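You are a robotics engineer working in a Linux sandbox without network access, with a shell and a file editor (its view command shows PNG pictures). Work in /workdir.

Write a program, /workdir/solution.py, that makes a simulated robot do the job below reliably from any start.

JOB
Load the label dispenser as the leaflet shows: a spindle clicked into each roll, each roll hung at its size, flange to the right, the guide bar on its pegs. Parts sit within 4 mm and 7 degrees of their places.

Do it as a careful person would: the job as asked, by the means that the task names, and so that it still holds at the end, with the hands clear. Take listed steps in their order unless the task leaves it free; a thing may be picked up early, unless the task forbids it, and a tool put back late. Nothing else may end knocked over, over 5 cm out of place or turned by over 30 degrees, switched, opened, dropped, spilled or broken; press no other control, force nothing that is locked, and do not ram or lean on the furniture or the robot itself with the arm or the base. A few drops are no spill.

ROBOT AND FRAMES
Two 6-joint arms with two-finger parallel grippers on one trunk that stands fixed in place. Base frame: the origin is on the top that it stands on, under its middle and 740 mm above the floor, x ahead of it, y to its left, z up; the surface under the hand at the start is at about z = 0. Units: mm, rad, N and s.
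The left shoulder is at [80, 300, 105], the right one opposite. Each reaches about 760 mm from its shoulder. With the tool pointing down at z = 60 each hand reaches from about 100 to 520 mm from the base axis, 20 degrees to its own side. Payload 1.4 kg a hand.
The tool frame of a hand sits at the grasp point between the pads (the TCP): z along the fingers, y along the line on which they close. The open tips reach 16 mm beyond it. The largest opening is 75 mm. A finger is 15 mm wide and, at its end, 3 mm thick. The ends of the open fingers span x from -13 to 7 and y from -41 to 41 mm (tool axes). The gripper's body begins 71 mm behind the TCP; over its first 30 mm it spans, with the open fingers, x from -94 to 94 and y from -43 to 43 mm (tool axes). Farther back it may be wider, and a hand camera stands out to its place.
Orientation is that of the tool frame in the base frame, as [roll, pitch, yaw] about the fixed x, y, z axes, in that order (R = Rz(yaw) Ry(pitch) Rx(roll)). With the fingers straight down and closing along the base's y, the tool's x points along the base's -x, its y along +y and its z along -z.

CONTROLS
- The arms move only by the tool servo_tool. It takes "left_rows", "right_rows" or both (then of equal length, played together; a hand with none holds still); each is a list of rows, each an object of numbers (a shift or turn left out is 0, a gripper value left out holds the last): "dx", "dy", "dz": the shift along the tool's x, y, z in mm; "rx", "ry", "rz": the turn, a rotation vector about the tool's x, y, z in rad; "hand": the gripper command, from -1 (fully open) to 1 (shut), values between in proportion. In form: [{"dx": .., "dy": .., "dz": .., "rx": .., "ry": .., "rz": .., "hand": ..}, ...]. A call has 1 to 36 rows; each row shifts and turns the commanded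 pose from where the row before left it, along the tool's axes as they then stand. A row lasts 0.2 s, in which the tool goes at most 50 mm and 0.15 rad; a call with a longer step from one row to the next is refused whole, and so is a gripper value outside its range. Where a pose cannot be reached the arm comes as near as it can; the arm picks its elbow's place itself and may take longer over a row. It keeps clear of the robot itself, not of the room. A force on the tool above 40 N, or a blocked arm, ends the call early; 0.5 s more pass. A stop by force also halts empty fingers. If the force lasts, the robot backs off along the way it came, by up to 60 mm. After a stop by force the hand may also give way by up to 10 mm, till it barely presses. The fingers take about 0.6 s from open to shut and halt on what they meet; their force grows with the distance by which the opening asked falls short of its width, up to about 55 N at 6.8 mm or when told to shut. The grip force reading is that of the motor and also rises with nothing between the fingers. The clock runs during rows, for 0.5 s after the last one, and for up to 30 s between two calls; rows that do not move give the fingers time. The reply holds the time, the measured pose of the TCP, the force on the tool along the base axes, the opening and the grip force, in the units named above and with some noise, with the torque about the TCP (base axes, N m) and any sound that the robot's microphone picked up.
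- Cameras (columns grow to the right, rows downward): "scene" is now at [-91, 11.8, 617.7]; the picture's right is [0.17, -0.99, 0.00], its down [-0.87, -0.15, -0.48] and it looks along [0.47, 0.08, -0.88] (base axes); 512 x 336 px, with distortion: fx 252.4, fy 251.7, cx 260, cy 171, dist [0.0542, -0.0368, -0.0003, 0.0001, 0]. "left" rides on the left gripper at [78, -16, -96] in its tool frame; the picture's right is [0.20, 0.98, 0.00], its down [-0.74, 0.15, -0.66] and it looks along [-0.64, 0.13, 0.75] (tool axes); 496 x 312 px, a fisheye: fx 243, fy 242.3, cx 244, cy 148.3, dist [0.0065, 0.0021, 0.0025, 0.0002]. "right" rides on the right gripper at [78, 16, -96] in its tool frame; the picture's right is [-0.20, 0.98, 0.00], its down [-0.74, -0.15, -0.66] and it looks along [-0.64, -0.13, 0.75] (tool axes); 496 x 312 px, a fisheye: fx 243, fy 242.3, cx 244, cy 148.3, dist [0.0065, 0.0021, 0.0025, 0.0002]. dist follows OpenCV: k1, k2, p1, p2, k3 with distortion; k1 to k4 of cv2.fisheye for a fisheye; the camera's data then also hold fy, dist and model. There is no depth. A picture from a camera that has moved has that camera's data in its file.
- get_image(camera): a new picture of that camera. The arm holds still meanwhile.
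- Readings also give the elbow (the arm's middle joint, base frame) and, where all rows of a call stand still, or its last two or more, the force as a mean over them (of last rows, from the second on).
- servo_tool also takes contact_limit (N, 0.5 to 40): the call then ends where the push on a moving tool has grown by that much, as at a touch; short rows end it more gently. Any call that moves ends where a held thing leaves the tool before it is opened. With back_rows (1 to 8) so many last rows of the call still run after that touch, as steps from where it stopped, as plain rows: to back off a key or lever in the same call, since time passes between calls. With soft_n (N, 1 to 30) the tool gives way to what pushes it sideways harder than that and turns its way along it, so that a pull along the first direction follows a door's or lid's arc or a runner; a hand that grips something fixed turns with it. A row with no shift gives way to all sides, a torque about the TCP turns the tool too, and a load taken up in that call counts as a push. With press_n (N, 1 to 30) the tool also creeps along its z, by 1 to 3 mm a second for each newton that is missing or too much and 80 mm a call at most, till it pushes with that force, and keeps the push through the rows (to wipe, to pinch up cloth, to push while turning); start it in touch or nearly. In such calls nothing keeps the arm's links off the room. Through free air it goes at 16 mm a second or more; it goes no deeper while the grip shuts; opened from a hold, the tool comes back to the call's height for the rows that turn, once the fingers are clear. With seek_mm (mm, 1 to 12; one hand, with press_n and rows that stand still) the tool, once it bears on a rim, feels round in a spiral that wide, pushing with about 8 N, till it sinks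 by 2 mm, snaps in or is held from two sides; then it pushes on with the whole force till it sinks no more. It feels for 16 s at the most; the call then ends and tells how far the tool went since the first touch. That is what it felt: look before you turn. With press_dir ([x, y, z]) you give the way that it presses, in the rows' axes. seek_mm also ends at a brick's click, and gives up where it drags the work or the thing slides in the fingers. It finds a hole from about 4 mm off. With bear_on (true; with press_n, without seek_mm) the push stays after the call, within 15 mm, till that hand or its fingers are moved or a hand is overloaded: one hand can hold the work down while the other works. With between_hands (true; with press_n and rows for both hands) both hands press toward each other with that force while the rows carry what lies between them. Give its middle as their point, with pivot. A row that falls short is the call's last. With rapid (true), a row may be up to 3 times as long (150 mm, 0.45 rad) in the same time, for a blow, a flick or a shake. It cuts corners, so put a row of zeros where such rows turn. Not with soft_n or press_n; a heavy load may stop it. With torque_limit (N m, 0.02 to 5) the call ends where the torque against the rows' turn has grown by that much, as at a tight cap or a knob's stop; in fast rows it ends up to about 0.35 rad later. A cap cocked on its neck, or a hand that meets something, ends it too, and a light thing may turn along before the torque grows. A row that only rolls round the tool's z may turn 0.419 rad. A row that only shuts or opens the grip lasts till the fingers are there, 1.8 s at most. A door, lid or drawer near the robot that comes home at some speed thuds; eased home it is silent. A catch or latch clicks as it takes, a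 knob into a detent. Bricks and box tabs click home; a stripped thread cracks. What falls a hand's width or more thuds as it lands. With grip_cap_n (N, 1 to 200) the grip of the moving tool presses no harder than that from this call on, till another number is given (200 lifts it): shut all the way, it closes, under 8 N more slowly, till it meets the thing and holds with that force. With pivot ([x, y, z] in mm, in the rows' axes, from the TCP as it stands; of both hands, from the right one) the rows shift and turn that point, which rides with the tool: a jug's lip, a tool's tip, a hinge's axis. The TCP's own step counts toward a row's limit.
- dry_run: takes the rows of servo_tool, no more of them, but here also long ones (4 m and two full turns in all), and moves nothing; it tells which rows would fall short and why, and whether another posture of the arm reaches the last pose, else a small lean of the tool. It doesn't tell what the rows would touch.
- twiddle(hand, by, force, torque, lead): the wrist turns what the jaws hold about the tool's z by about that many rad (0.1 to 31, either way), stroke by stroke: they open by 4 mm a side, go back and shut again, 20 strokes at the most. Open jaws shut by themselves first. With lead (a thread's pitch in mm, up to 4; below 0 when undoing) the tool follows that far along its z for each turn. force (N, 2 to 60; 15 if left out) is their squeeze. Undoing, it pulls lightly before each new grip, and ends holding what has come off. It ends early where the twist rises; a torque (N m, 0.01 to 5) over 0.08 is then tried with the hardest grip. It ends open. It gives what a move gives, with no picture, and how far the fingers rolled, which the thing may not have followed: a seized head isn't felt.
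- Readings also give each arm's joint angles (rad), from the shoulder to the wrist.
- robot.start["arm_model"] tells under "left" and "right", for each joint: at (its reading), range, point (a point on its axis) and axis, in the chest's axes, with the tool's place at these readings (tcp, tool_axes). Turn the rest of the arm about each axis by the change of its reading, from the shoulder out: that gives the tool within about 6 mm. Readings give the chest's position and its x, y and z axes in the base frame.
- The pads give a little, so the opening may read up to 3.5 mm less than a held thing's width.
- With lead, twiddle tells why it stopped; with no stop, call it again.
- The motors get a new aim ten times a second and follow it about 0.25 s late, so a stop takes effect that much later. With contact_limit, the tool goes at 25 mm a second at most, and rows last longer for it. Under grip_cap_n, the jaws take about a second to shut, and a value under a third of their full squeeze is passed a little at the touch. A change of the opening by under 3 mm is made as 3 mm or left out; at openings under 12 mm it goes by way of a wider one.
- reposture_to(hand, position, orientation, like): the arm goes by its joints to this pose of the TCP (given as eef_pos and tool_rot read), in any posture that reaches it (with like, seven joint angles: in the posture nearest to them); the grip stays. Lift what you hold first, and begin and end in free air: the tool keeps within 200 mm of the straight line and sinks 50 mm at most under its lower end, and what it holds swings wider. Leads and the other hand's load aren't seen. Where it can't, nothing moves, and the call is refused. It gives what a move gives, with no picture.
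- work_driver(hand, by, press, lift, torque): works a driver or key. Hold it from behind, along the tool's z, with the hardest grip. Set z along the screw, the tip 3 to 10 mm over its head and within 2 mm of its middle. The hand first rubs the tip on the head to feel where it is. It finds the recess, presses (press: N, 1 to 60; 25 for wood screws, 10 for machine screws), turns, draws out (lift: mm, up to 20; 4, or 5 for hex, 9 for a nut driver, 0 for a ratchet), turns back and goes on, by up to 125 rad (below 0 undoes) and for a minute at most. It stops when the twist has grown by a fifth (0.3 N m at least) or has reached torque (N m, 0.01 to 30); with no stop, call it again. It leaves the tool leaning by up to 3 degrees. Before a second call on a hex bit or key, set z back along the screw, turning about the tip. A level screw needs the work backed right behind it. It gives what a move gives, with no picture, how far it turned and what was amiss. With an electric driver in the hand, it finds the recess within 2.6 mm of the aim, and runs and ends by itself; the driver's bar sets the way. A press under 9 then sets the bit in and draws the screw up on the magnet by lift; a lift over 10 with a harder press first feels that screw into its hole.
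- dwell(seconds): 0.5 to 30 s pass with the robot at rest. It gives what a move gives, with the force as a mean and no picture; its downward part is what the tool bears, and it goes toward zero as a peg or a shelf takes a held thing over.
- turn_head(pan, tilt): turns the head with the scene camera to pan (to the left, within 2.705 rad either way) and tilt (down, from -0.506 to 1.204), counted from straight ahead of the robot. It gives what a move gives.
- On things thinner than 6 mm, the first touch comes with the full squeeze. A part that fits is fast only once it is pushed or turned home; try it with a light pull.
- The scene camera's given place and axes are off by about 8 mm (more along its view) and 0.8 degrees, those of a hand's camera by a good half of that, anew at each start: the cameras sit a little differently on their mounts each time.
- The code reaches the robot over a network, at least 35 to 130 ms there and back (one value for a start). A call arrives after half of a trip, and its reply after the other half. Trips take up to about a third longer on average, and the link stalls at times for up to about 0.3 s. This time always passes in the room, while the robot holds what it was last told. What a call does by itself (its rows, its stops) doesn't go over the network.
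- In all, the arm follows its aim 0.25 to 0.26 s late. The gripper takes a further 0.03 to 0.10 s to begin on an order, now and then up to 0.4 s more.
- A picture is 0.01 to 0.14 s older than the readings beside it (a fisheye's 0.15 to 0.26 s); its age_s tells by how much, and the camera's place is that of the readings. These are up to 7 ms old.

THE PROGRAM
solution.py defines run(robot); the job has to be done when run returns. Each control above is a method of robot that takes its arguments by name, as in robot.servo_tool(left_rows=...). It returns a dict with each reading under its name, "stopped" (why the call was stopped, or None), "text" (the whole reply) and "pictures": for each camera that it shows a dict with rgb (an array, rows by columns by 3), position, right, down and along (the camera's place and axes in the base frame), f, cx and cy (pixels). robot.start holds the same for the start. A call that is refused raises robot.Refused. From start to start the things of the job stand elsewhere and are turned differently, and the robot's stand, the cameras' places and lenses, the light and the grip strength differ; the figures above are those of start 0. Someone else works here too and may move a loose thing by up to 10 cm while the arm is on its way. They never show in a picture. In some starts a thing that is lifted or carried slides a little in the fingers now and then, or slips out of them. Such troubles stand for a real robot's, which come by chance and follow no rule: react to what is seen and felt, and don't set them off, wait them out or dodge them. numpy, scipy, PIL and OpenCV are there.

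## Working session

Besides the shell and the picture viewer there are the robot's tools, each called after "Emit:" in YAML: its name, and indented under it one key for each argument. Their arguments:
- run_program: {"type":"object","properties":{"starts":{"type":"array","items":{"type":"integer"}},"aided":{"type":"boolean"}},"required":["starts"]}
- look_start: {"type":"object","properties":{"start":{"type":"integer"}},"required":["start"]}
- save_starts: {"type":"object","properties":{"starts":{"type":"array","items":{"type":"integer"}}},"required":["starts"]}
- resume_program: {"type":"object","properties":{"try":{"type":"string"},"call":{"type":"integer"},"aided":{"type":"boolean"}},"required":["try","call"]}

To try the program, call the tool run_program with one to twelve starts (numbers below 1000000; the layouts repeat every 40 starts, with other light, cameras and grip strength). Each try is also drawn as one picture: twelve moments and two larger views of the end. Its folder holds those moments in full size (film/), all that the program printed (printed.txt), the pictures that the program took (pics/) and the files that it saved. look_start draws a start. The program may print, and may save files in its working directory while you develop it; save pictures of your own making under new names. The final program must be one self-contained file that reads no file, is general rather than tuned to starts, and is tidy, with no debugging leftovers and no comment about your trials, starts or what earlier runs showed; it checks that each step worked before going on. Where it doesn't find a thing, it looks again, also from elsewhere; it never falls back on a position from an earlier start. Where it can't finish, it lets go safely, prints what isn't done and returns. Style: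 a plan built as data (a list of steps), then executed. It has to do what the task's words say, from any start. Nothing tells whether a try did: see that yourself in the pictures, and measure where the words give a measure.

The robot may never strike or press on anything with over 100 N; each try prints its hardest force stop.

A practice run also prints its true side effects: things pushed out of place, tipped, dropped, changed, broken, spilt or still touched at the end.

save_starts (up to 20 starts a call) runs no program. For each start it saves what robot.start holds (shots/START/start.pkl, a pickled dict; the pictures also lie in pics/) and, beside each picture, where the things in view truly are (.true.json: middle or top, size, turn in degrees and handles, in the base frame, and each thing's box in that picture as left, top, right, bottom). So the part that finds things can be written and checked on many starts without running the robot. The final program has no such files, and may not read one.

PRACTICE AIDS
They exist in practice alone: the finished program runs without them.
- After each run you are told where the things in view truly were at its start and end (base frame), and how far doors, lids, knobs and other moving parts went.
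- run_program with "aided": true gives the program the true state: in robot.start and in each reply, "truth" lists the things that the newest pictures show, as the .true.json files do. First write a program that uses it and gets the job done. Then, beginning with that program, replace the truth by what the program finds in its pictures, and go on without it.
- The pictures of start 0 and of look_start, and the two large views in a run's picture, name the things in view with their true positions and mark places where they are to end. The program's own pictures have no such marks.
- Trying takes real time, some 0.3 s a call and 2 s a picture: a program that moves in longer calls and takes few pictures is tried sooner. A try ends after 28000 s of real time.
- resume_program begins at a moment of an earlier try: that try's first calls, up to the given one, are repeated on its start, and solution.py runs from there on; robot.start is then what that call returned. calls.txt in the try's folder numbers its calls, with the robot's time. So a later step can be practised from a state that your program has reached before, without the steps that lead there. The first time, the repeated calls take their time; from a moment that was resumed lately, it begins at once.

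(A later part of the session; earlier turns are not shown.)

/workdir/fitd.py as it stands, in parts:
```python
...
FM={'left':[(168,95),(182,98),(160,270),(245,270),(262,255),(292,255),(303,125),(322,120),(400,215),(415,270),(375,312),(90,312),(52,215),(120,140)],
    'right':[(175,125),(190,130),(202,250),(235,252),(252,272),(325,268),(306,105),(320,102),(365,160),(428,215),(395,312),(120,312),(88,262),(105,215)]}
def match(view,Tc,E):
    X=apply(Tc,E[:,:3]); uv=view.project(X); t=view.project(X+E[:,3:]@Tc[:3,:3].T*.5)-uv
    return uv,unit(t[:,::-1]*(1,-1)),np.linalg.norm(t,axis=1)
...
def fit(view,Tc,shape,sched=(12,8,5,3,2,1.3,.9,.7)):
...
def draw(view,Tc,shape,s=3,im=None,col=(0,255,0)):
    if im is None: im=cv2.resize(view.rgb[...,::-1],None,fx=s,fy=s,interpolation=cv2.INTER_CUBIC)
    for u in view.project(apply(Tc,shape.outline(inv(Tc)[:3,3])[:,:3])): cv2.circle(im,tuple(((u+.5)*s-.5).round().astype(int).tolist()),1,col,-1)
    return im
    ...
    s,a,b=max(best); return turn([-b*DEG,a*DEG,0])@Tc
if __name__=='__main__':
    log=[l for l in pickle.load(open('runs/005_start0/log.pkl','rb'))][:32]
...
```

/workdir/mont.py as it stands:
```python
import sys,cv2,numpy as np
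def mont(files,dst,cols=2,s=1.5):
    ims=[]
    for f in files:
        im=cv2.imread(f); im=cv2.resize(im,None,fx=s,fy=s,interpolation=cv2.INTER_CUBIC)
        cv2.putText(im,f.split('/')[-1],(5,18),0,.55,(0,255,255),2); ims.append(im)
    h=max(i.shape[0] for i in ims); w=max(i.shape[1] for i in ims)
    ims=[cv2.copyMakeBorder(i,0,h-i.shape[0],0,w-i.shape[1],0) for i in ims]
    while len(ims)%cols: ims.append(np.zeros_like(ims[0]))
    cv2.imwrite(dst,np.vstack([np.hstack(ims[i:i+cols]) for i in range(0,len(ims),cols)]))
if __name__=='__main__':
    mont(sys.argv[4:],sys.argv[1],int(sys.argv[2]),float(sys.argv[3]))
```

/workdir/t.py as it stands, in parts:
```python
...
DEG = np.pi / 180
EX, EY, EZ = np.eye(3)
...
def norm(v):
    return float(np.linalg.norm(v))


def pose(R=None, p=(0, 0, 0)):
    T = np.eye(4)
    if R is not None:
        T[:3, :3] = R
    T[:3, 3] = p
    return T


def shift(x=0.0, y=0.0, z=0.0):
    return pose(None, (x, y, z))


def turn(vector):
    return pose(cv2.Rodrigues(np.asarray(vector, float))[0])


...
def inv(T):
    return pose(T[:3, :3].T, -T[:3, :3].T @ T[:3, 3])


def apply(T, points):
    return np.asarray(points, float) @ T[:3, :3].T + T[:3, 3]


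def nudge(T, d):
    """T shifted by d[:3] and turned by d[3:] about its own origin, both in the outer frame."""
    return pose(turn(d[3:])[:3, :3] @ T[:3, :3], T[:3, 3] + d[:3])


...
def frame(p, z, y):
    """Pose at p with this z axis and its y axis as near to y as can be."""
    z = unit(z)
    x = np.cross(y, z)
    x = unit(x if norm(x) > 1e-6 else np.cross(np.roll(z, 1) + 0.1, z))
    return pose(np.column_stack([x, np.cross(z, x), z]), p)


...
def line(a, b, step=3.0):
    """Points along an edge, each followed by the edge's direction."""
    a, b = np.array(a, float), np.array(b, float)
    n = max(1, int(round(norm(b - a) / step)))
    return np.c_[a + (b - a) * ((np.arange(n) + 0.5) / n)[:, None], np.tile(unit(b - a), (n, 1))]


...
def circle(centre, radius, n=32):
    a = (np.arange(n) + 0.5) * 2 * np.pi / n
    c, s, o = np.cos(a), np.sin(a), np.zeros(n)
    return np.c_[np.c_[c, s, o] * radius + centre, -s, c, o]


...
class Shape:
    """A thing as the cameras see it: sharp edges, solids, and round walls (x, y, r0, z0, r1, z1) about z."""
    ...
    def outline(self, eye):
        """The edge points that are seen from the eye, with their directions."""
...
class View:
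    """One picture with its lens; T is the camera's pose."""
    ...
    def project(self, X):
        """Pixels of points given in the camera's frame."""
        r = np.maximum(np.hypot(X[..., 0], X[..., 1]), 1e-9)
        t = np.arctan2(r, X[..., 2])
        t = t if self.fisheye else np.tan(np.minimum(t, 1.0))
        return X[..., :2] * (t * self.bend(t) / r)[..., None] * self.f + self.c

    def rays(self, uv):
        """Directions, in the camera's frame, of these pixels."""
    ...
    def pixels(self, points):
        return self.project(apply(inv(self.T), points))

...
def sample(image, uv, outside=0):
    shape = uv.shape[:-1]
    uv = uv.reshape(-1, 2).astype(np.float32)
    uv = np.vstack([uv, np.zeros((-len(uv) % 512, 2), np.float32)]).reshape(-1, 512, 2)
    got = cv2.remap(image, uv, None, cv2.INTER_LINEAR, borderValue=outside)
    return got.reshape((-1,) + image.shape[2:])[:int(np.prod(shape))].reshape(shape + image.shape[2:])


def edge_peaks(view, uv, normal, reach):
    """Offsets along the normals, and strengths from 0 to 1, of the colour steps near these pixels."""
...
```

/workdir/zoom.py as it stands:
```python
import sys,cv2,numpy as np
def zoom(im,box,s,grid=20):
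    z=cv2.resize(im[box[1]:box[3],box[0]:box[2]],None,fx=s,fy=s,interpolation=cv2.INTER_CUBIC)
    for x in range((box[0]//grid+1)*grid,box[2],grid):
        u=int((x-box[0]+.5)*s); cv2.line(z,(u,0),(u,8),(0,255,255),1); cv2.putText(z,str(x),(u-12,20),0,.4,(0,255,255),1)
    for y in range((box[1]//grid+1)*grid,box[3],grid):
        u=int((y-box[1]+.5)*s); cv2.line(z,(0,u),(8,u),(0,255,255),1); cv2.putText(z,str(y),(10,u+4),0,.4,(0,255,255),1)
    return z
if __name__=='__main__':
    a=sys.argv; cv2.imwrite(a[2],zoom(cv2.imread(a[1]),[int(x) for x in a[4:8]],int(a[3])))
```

View /workdir/v/a.png

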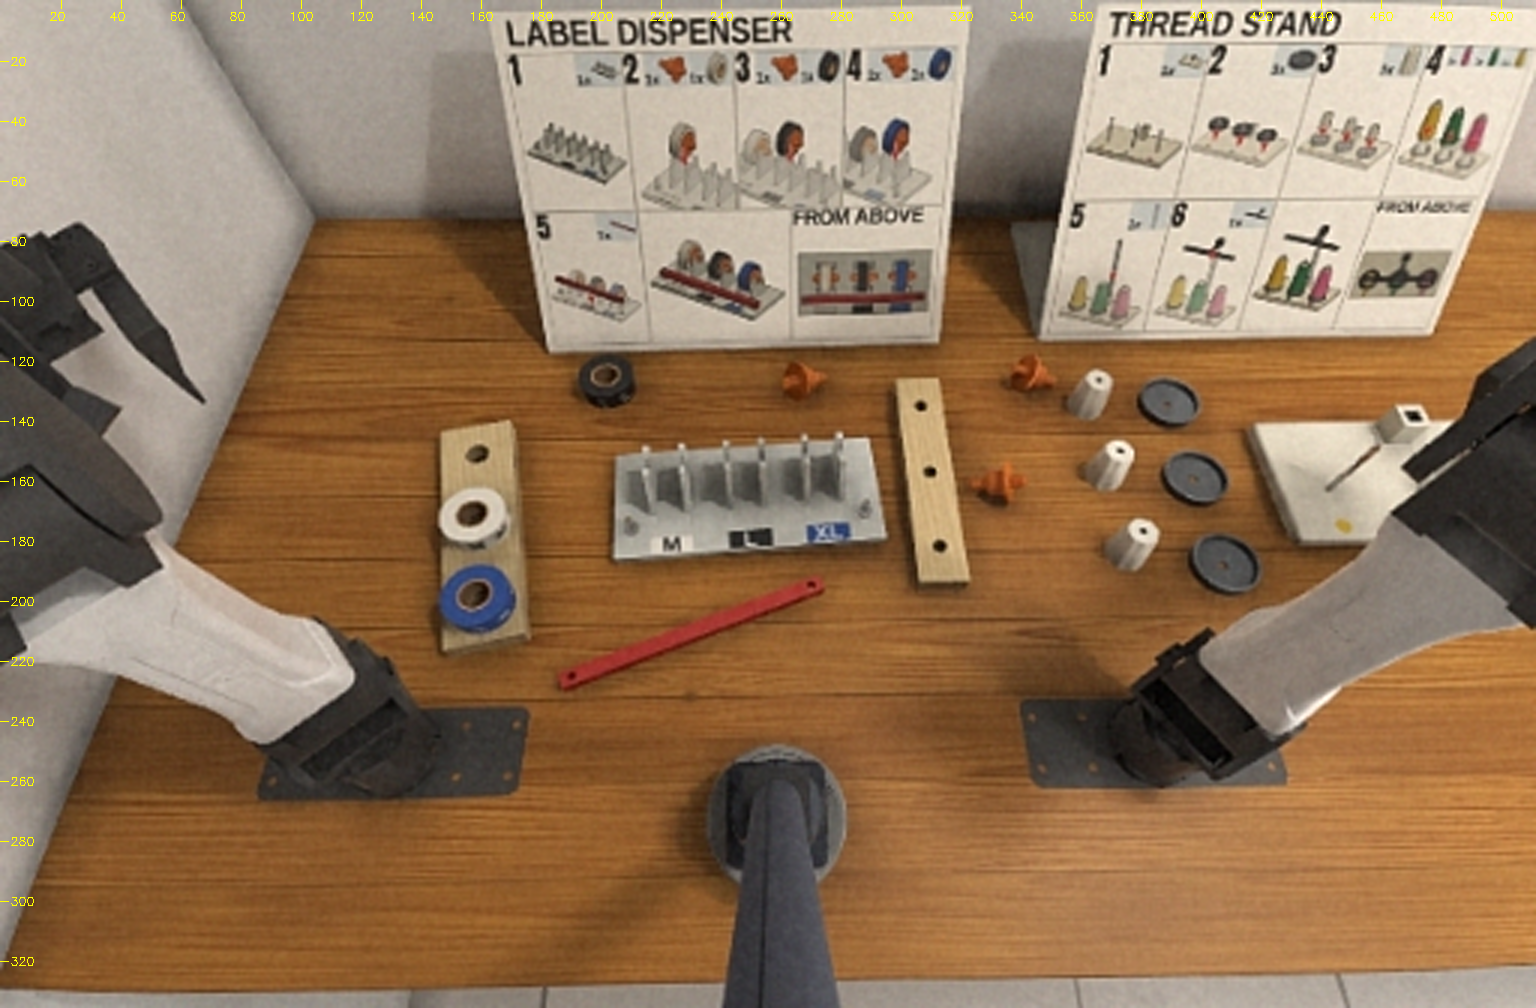

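```bash
cd /workdir; cat > top.py <<'E'
import pickle
def top(v,s=2.5):
    xs=np.arange(800,-200,-s); ys=np.arange(750,-550,-s); X,Y=np.meshgrid(xs,ys,indexing='ij')
    im=sample(v.rgb,v.pixels(np.stack([X,Y,0*X],-1))).copy()
    for y in range(-500,800,100): cv2.line(im,(int((750-y)/s),0),(int((750-y)/s),400),(0,255,0) if y in(500,0) else (0,120,0),1)
    for x in range(0,800,100): cv2.line(im,(0,int((800-x)/s)),(520,int((800-x)/s)),(0,255,0) if x in(500,0) else (0,120,0),1)
    return im[...,::-1]
ims=[]
for s in (0,2,3,10,14,33,34,36,38):
    v=View(pickle.load(open(f'shots/{s}/start.pkl','rb'))['pictures']['scene']); im=top(v).copy(); cv2.putText(im,str(s),(5,390),0,.8,(0,255,255),2); ims.append(im)
cv2.imwrite('v/a.png',np.vstack([np.hstack(ims[i:i+3]) for i in (0,3,6)]))
E
cat src/a_geom.py src/b_vision.py top.py > t.py; python3 t.py
```

```text
(no output)
```

View /workdir/v/a.png

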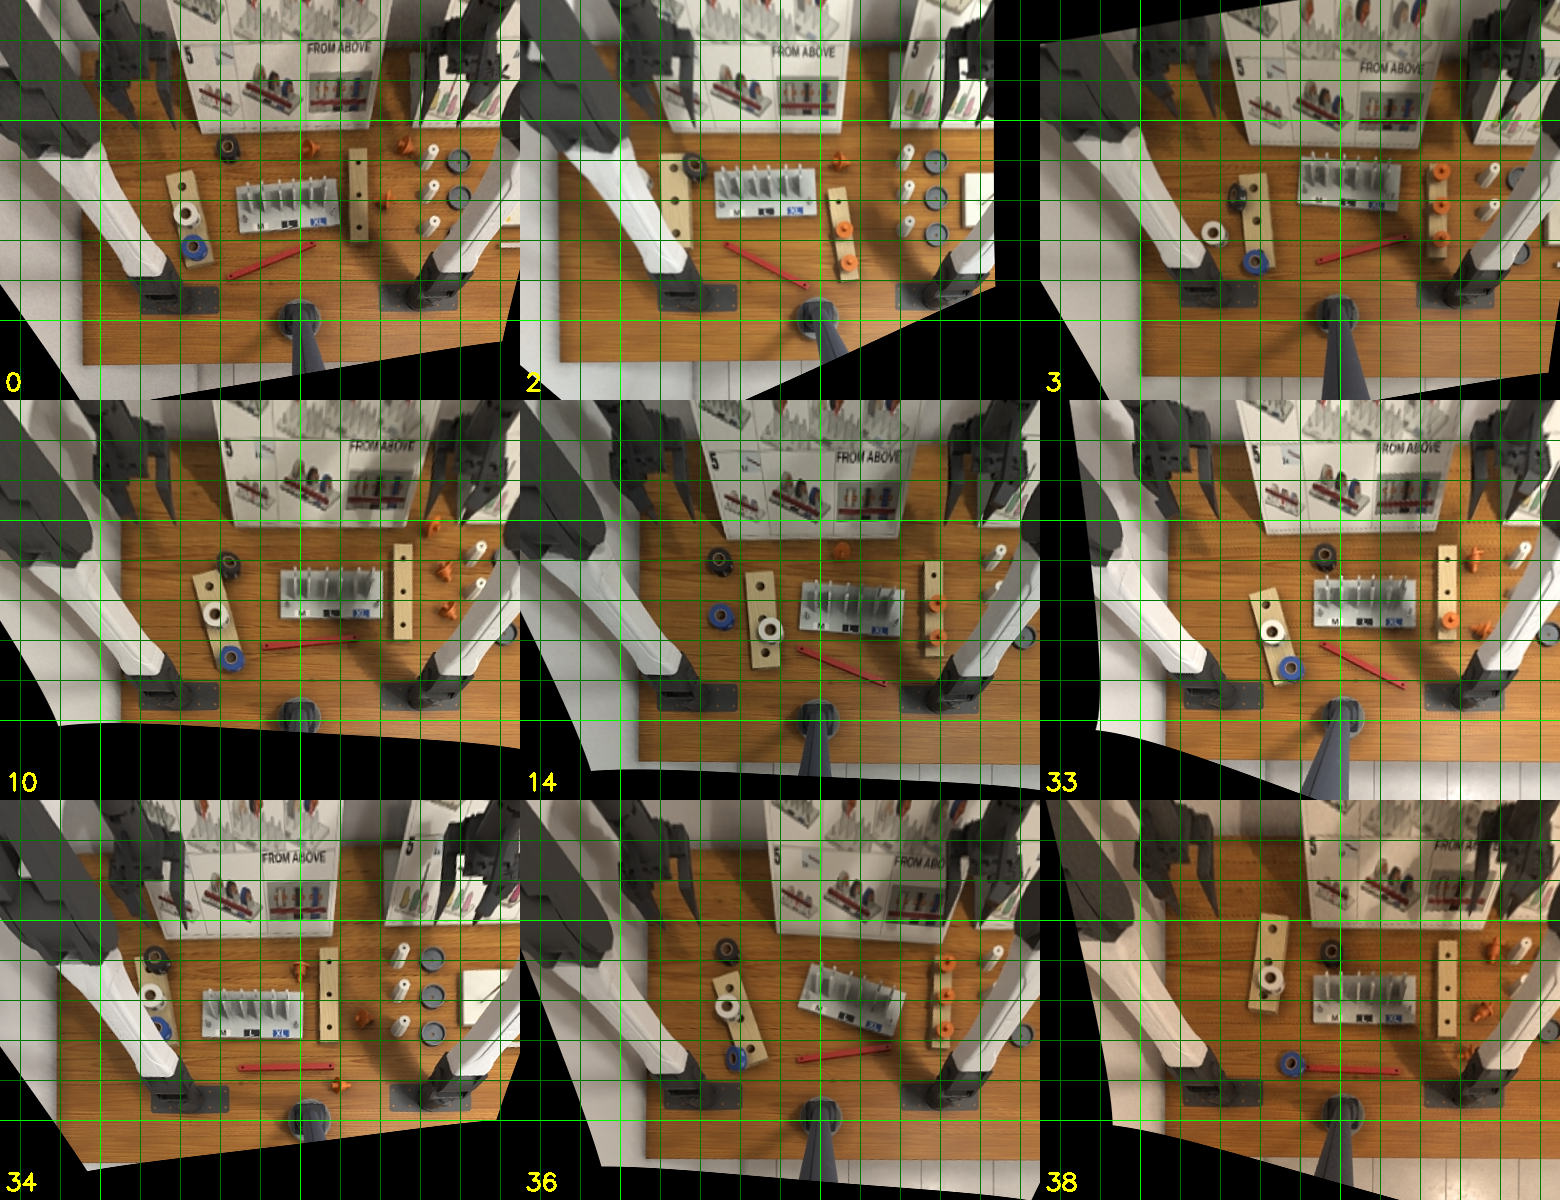

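```bash
cd /workdir; python3 - <<'E'
import cv2,numpy as np
from zoom import zoom
P='runs/006_start0/pics/'
g=lambda f:(255*(cv2.imread(f)/255.)**.55).astype(np.uint8)
a=zoom(g(P+'015_left.png'),(40,90,430,312),4)
b=zoom(g(P+'047_scene.png'),(0,30,240,252),4)
c=zoom(g('runs/005_start0/pics/097_left.png'),(140,130,290,312),4)
H=max(b.shape[0],c.shape[0]); pad=lambda i,h,w:cv2.copyMakeBorder(i,0,h-i.shape[0],0,w-i.shape[1],0)
cv2.imwrite('v/a.png',np.vstack([a,pad(np.hstack([b,pad(c,H,c.shape[1])]),H,a.shape[1])]))
E
```

```text
(no output)
```

View /workdir/v/a.png

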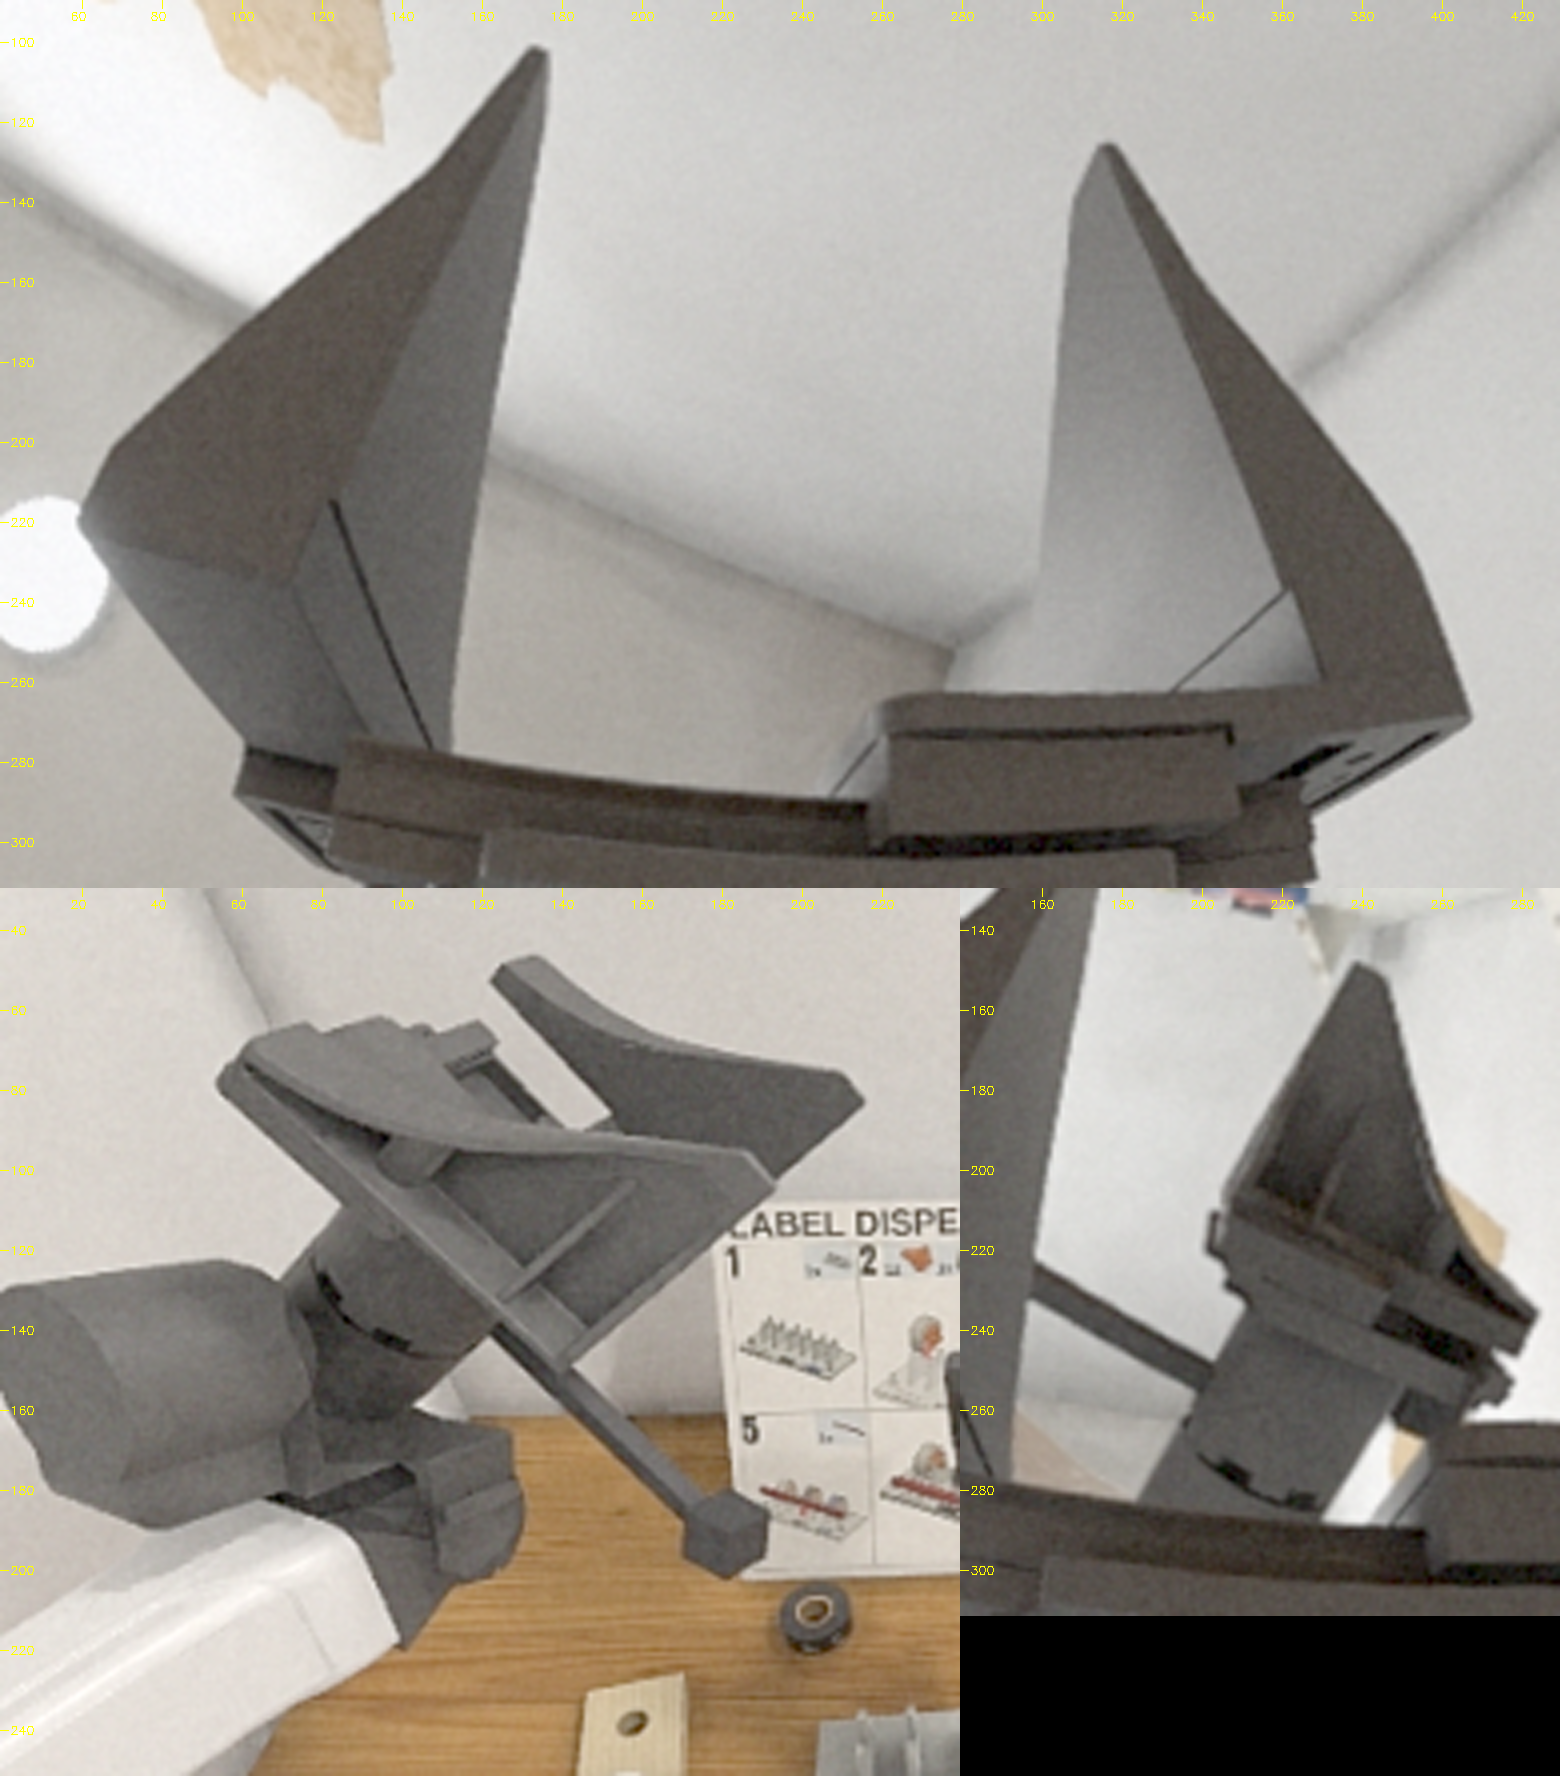

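```bash
cd /workdir; cat > fg.py <<'E'
import pickle
np.set_printoptions(precision=1, suppress=True, linewidth=160)
log=pickle.load(open('runs/006_start0/log.pkl','rb'))
l=log[1]; r=l['read']; v=View(l['pic']); Tt=pose(Rotation.from_euler('xyz',r['left_tool_rot']).as_matrix(),r['left_eef_pos'])
M=nudge(inv(Tt)@v.T,np.array([-5.5,-1,3.5,-.36*DEG,0,.09*DEG])); print(M[:3,3],[ (x['read']['left_width'],x['read']['right_width']) for x in log[1:11]])
def bp(zp,ax,val):
    uv=(np.array(zp,float)+.5)/4-.5+[40,90]; d=v.rays(uv)@M[:3,:3].T
    return M[:3,3]+d*((val-M[ax,3])/d[:,ax])[:,None]
print('A',bp([(549,55),(545,110),(293,583),(452,745),(333,502),(432,745),(490,450),(420,300)],1,-37.5))
print('B',bp([(1103,146),(1074,200),(1035,570),(1325,685),(1285,590),(1172,692),(1200,380)],1,37.5))
for x in (2,5):
  print(x,'outer',bp([(535,46),(437,162),(113,448),(78,520),(1115,143),(1190,262),(1410,540),(1472,717),(880,700),(870,845)],0,x))
# scene view of the left hand
l=[x for x in log if x['cam']=='scene' and x['tag']=='shape'][0]; r=l['read']; v=View(l['pic']); Tt=pose(Rotation.from_euler('xyz',r['left_tool_rot']).as_matrix(),r['left_eef_pos'])
M=inv(Tt)@v.T; print(M[:3,3])
from scipy.optimize import least_squares
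def uvs(zp): return (np.array(zp,float)-[0,888]+.5)/4-.5+[0,30]
s=np.sign(M[1,3])
P=np.array([[6,-s*37.5,12],[6,s*39,12],[73,-17,-93]]); 
print(v.project(apply(inv(M),P)),uvs([(864,1101),(776,1188),(725,1535)]))
r=least_squares(lambda d:np.r_[(v.project(apply(inv(nudge(M,d)),P))-uvs([(864,1101),(776,1188),(725,1535)])).ravel(),d*[.1,.1,.1,30,30,30]],np.zeros(6)); M=nudge(M,r.x); print(r.x,r.fun)
def bp2(zp,ax,val):
    d=v.rays(uvs(zp))@M[:3,:3].T
    return M[:3,3]+d*((val-M[ax,3])/d[:,ax])[:,None]
print('far pad',bp2([(864,1101),(835,1073),(700,1058),(622,1047),(560,1015),(512,965),(492,980),(612,1115),(780,1172)],1,-s*37.5))
print('near back',bp2([(218,1085),(240,1055),(558,1372),(575,1348)],1,s*55))
print('cam',bp2([(684,1520),(767,1520),(728,1578),(728,1490)],1,-16))
print('motors',bp2([(345,1205),(490,1340),(405,1410),(280,1280),(0,1290),(60,1510),(230,1262)],1,0))
E
cat src/a_geom.py src/b_vision.py fg.py > t.py; python3 t.py
```

```text
[ 72.4 -17.  -92.9] [(75.0, 75.0), (56.0, 75.0), (38.0, 75.0), (19.0, 75.0), (0.0, 75.0), (74.8, 75.0), (74.8, 56.0), (74.8, 38.0), (74.8, 19.0), (74.8, 0.0)]
A [[  6.2 -37.5  11.7]
 [ -1.7 -37.5  10.8]
 [ 19.3 -37.5 -69.2]
 [-48.4 -37.5 -56.7]
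 [ 17.2 -37.5 -61.8]
 [-35.4 -37.5 -61.1]
 [-30.2 -37.5 -23.3]
 [ 14.6 -37.5 -40.5]]
B [[  5.9  37.5  12.9]
 [ -4.8  37.5  14. ]
 [-39.1  37.5 -27. ]
 [ 11.5  37.5 -67.6]
 [ 10.   37.5 -57.6]
 [-11.4  37.5 -57.8]
 [  7.7  37.5 -31. ]]
2 outer [[  2.  -41.2  20.1]
 [  2.  -46.5  -7.6]
 [  2.  -65.3 -53.1]
 [  2.  -65.2 -60.9]
 [  2.   43.1  20.6]
 [  2.   47.6  -4.5]
 [  2.   65.  -47. ]
 [  2.   64.6 -69.1]
 [  2.    2.6 -64.3]
 [  2.    1.4 -76.2]]
5 outer [[  5.  -40.2  15.3]
 [  5.  -45.3 -11.3]
 [  5.  -63.2 -54.8]
 [  5.  -63.2 -62.3]
 [  5.   40.6  15.8]
 [  5.   44.9  -8.3]
 [  5.   61.5 -49. ]
 [  5.   61.1 -70.1]
 [  5.    1.7 -65.5]
 [  5.    0.6 -77. ]]
[   5.8 -261.3  158.2]
[[211.6  76. ]
 [186.2  99.8]
 [182.1 177.2]] [[215.6  82.9]
 [193.6 104.6]
 [180.9 191.4]]
[ -3.8  10.7 -28.2   0.1  -0.    0. ] [ 0.6  0.1 -1.1  0.7  0.6 -1.  -0.4  1.1 -2.8  2.1 -0.5  0.7]
far pad [[  5.5  37.5  11.5]
 [ -5.   37.5  10.1]
 [-31.4  37.5 -19. ]
 [-47.1  37.5 -35.5]
 [-63.5  37.5 -43.4]
 [-79.7  37.5 -43.8]
 [-81.1  37.5 -51.9]
 [-37.   37.5 -53.7]
 [  5.   37.5 -24.2]]
near back [[-79.6 -55.  -60.2]
 [-79.5 -55.  -50.1]
 [  5.6 -55.  -55.5]
 [  4.  -55.  -46.4]]
cam [[  62.6  -16.  -102.6]
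 [  77.4  -16.   -79.7]
 [  86.6  -16.  -108.6]
 [  62.7  -16.   -81.5]]
motors [[ -62.9    0.  -115. ]
 [ -12.6    0.  -116.4]
 [ -14.3   -0.  -163.3]
 [ -62.9    0.  -154.8]
 [-119.1    0.  -240.8]
 [ -68.2    0.  -321. ]
 [ -75.4    0.  -162.7]]
```

```bash
cd /workdir
cat > fits.py <<'E'
import pickle,json
from scipy.optimize import least_squares
np.set_printoptions(precision=2, suppress=True, linewidth=160)
src=open('fitd.py').read().split("if __name__")[0]; exec(src)
def load(f):
    p=json.load(open(f+'.json')); p['rgb']=cv2.imread(f+'.png')[...,::-1].copy(); w=View(p); side=f.split('_')[-1]
    cv2.fillPoly(w.free,[np.array(FM[side])],0); w.free[:2]=0; return w
def rev(prof,n=32):
    E=[circle((0,0,z),r,n) for r,z in prof]; W=[(0,0,a[0],a[1],b[0],b[1]) for a,b in zip(prof,prof[1:]) if abs(a[1]-b[1])>1e-6]
    return E,W
def spin(v):
    rs,f1,f0,rb,b1,rc,b0,rl,c=v
    return [(rs-c,25.5),(rs,25.5-c),(rs,f1),(20,f1),(20,f0),(rb,f0),(rb,b1),(rc,b0),(rl,b0),(rl,-25.5+c),(rl-c,-25.5)]
def sh(prof): E,W=rev(prof); return Shape(E,[],W)
def coarse2(view,Tc,shape):
    E=shape.outline(inv(Tc)[:3,3]); uv,n,l=match(view,Tc,E)
    b=cv2.GaussianBlur(view.log,(0,0),1.); gx=cv2.Sobel(b,cv2.CV_32F,1,0)/8; gy=cv2.Sobel(b,cv2.CV_32F,0,1)/8; best=[]
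    for a in np.arange(-7,7.1,.4):
      for b in np.arange(-7,7.1,.4):
        u=uv+np.array([a,b])*DEG*243
        g=np.linalg.norm(sample(gx,u)*n[:,:1]+sample(gy,u)*n[:,1:],axis=1); best.append(((np.minimum(g,.1)*sample(view.free,u)).mean(),a,b))
    s,a,b=max(best); return turn([-b*DEG,a*DEG,0])@Tc
v=np.array([6,12,9,10.7,-7.5,9,-10.5,6,.8]); P='runs/004_start0/pics/'
S=shift(299,-214,15)@turn([0,0,180*DEG])@turn([-67*DEG,0,0])@turn([0,0,0])
S=frame((299,-214,15),[0.1,-.92,.39],EX)
V=[load(P+f) for f in ('006_right','009_right','011_right','015_right')]
Ts=[fit(w,coarse2(w,inv(w.T)@S,sh(spin(v))),sh(spin(v)),(3,2,2,1.5,1.5,1))[0] for w in V]
for it in range(4):
    def cost(v):
        s=sh(spin(v)); out=0
        for w,T in zip(V[:3],Ts):
            E=s.outline(inv(T)[:3,3]); uv,n,l=match(w,T,E); off,st=edge_peaks(w,uv,n,3); out-=(st*np.exp(-.5*(off/.7)**2)).sum(1).mean()
        return out
    for k in range(len(v)-1):
        ds=np.arange(-1,1.01,.1); cs=[cost(v+np.eye(len(v))[k]*d) for d in ds]; v[k]+=ds[np.argmin(ndimage.gaussian_filter1d(cs,1))]
    Ts=[fit(w,T,sh(spin(v)),(1.2,1,.8))[0] for w,T in zip(V,Ts)]; print(v,cost(v))
for w,T in zip(V,Ts): print((w.T@T)[:3,2:].T)
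ims=[]
for w,T in zip(V[:3],Ts):
    u=w.project(T[:3,3]).round().astype(int); u=np.maximum(u,[50,42])
    a=cv2.resize(w.rgb[...,::-1],None,fx=6,fy=6,interpolation=cv2.INTER_CUBIC); b=draw(w,T,sh(spin(v)),6)
    ims.append(np.vstack([i[(u[1]-42)*6:(u[1]+42)*6,(u[0]-50)*6:(u[0]+50)*6] for i in (a,b)]))
cv2.imwrite('v/a.png',np.hstack(ims))
E
cat src/a_geom.py src/b_vision.py fits.py > t.py; python3 t.py
```

```text
[  6.1  11.5   9.2  10.7  -7.7   8.  -10.3   6.2   0.8] -0.8929008826739717
[  5.9  11.4   9.5  11.2  -7.7   7.9 -10.2   6.3   0.8] -0.8976277951075475
[  5.6  11.2   8.5  11.8  -7.6   7.9 -10.1   6.    0.8] -1.0529699048666479
[  5.4  11.3   8.3  11.8  -7.6   8.  -10.1   6.2   0.8] -1.1003525853890137
[[  -0.05   -0.85    0.53]
 [ 299.05 -210.58    6.59]]
[[   0.02   -0.98    0.2 ]
 [ 306.78 -199.6    25.82]]
[[  -0.19   -0.91    0.36]
 [ 302.32 -207.25   18.35]]
[[   0.03   -0.85    0.52]
 [ 315.96 -208.83  -11.35]]
```

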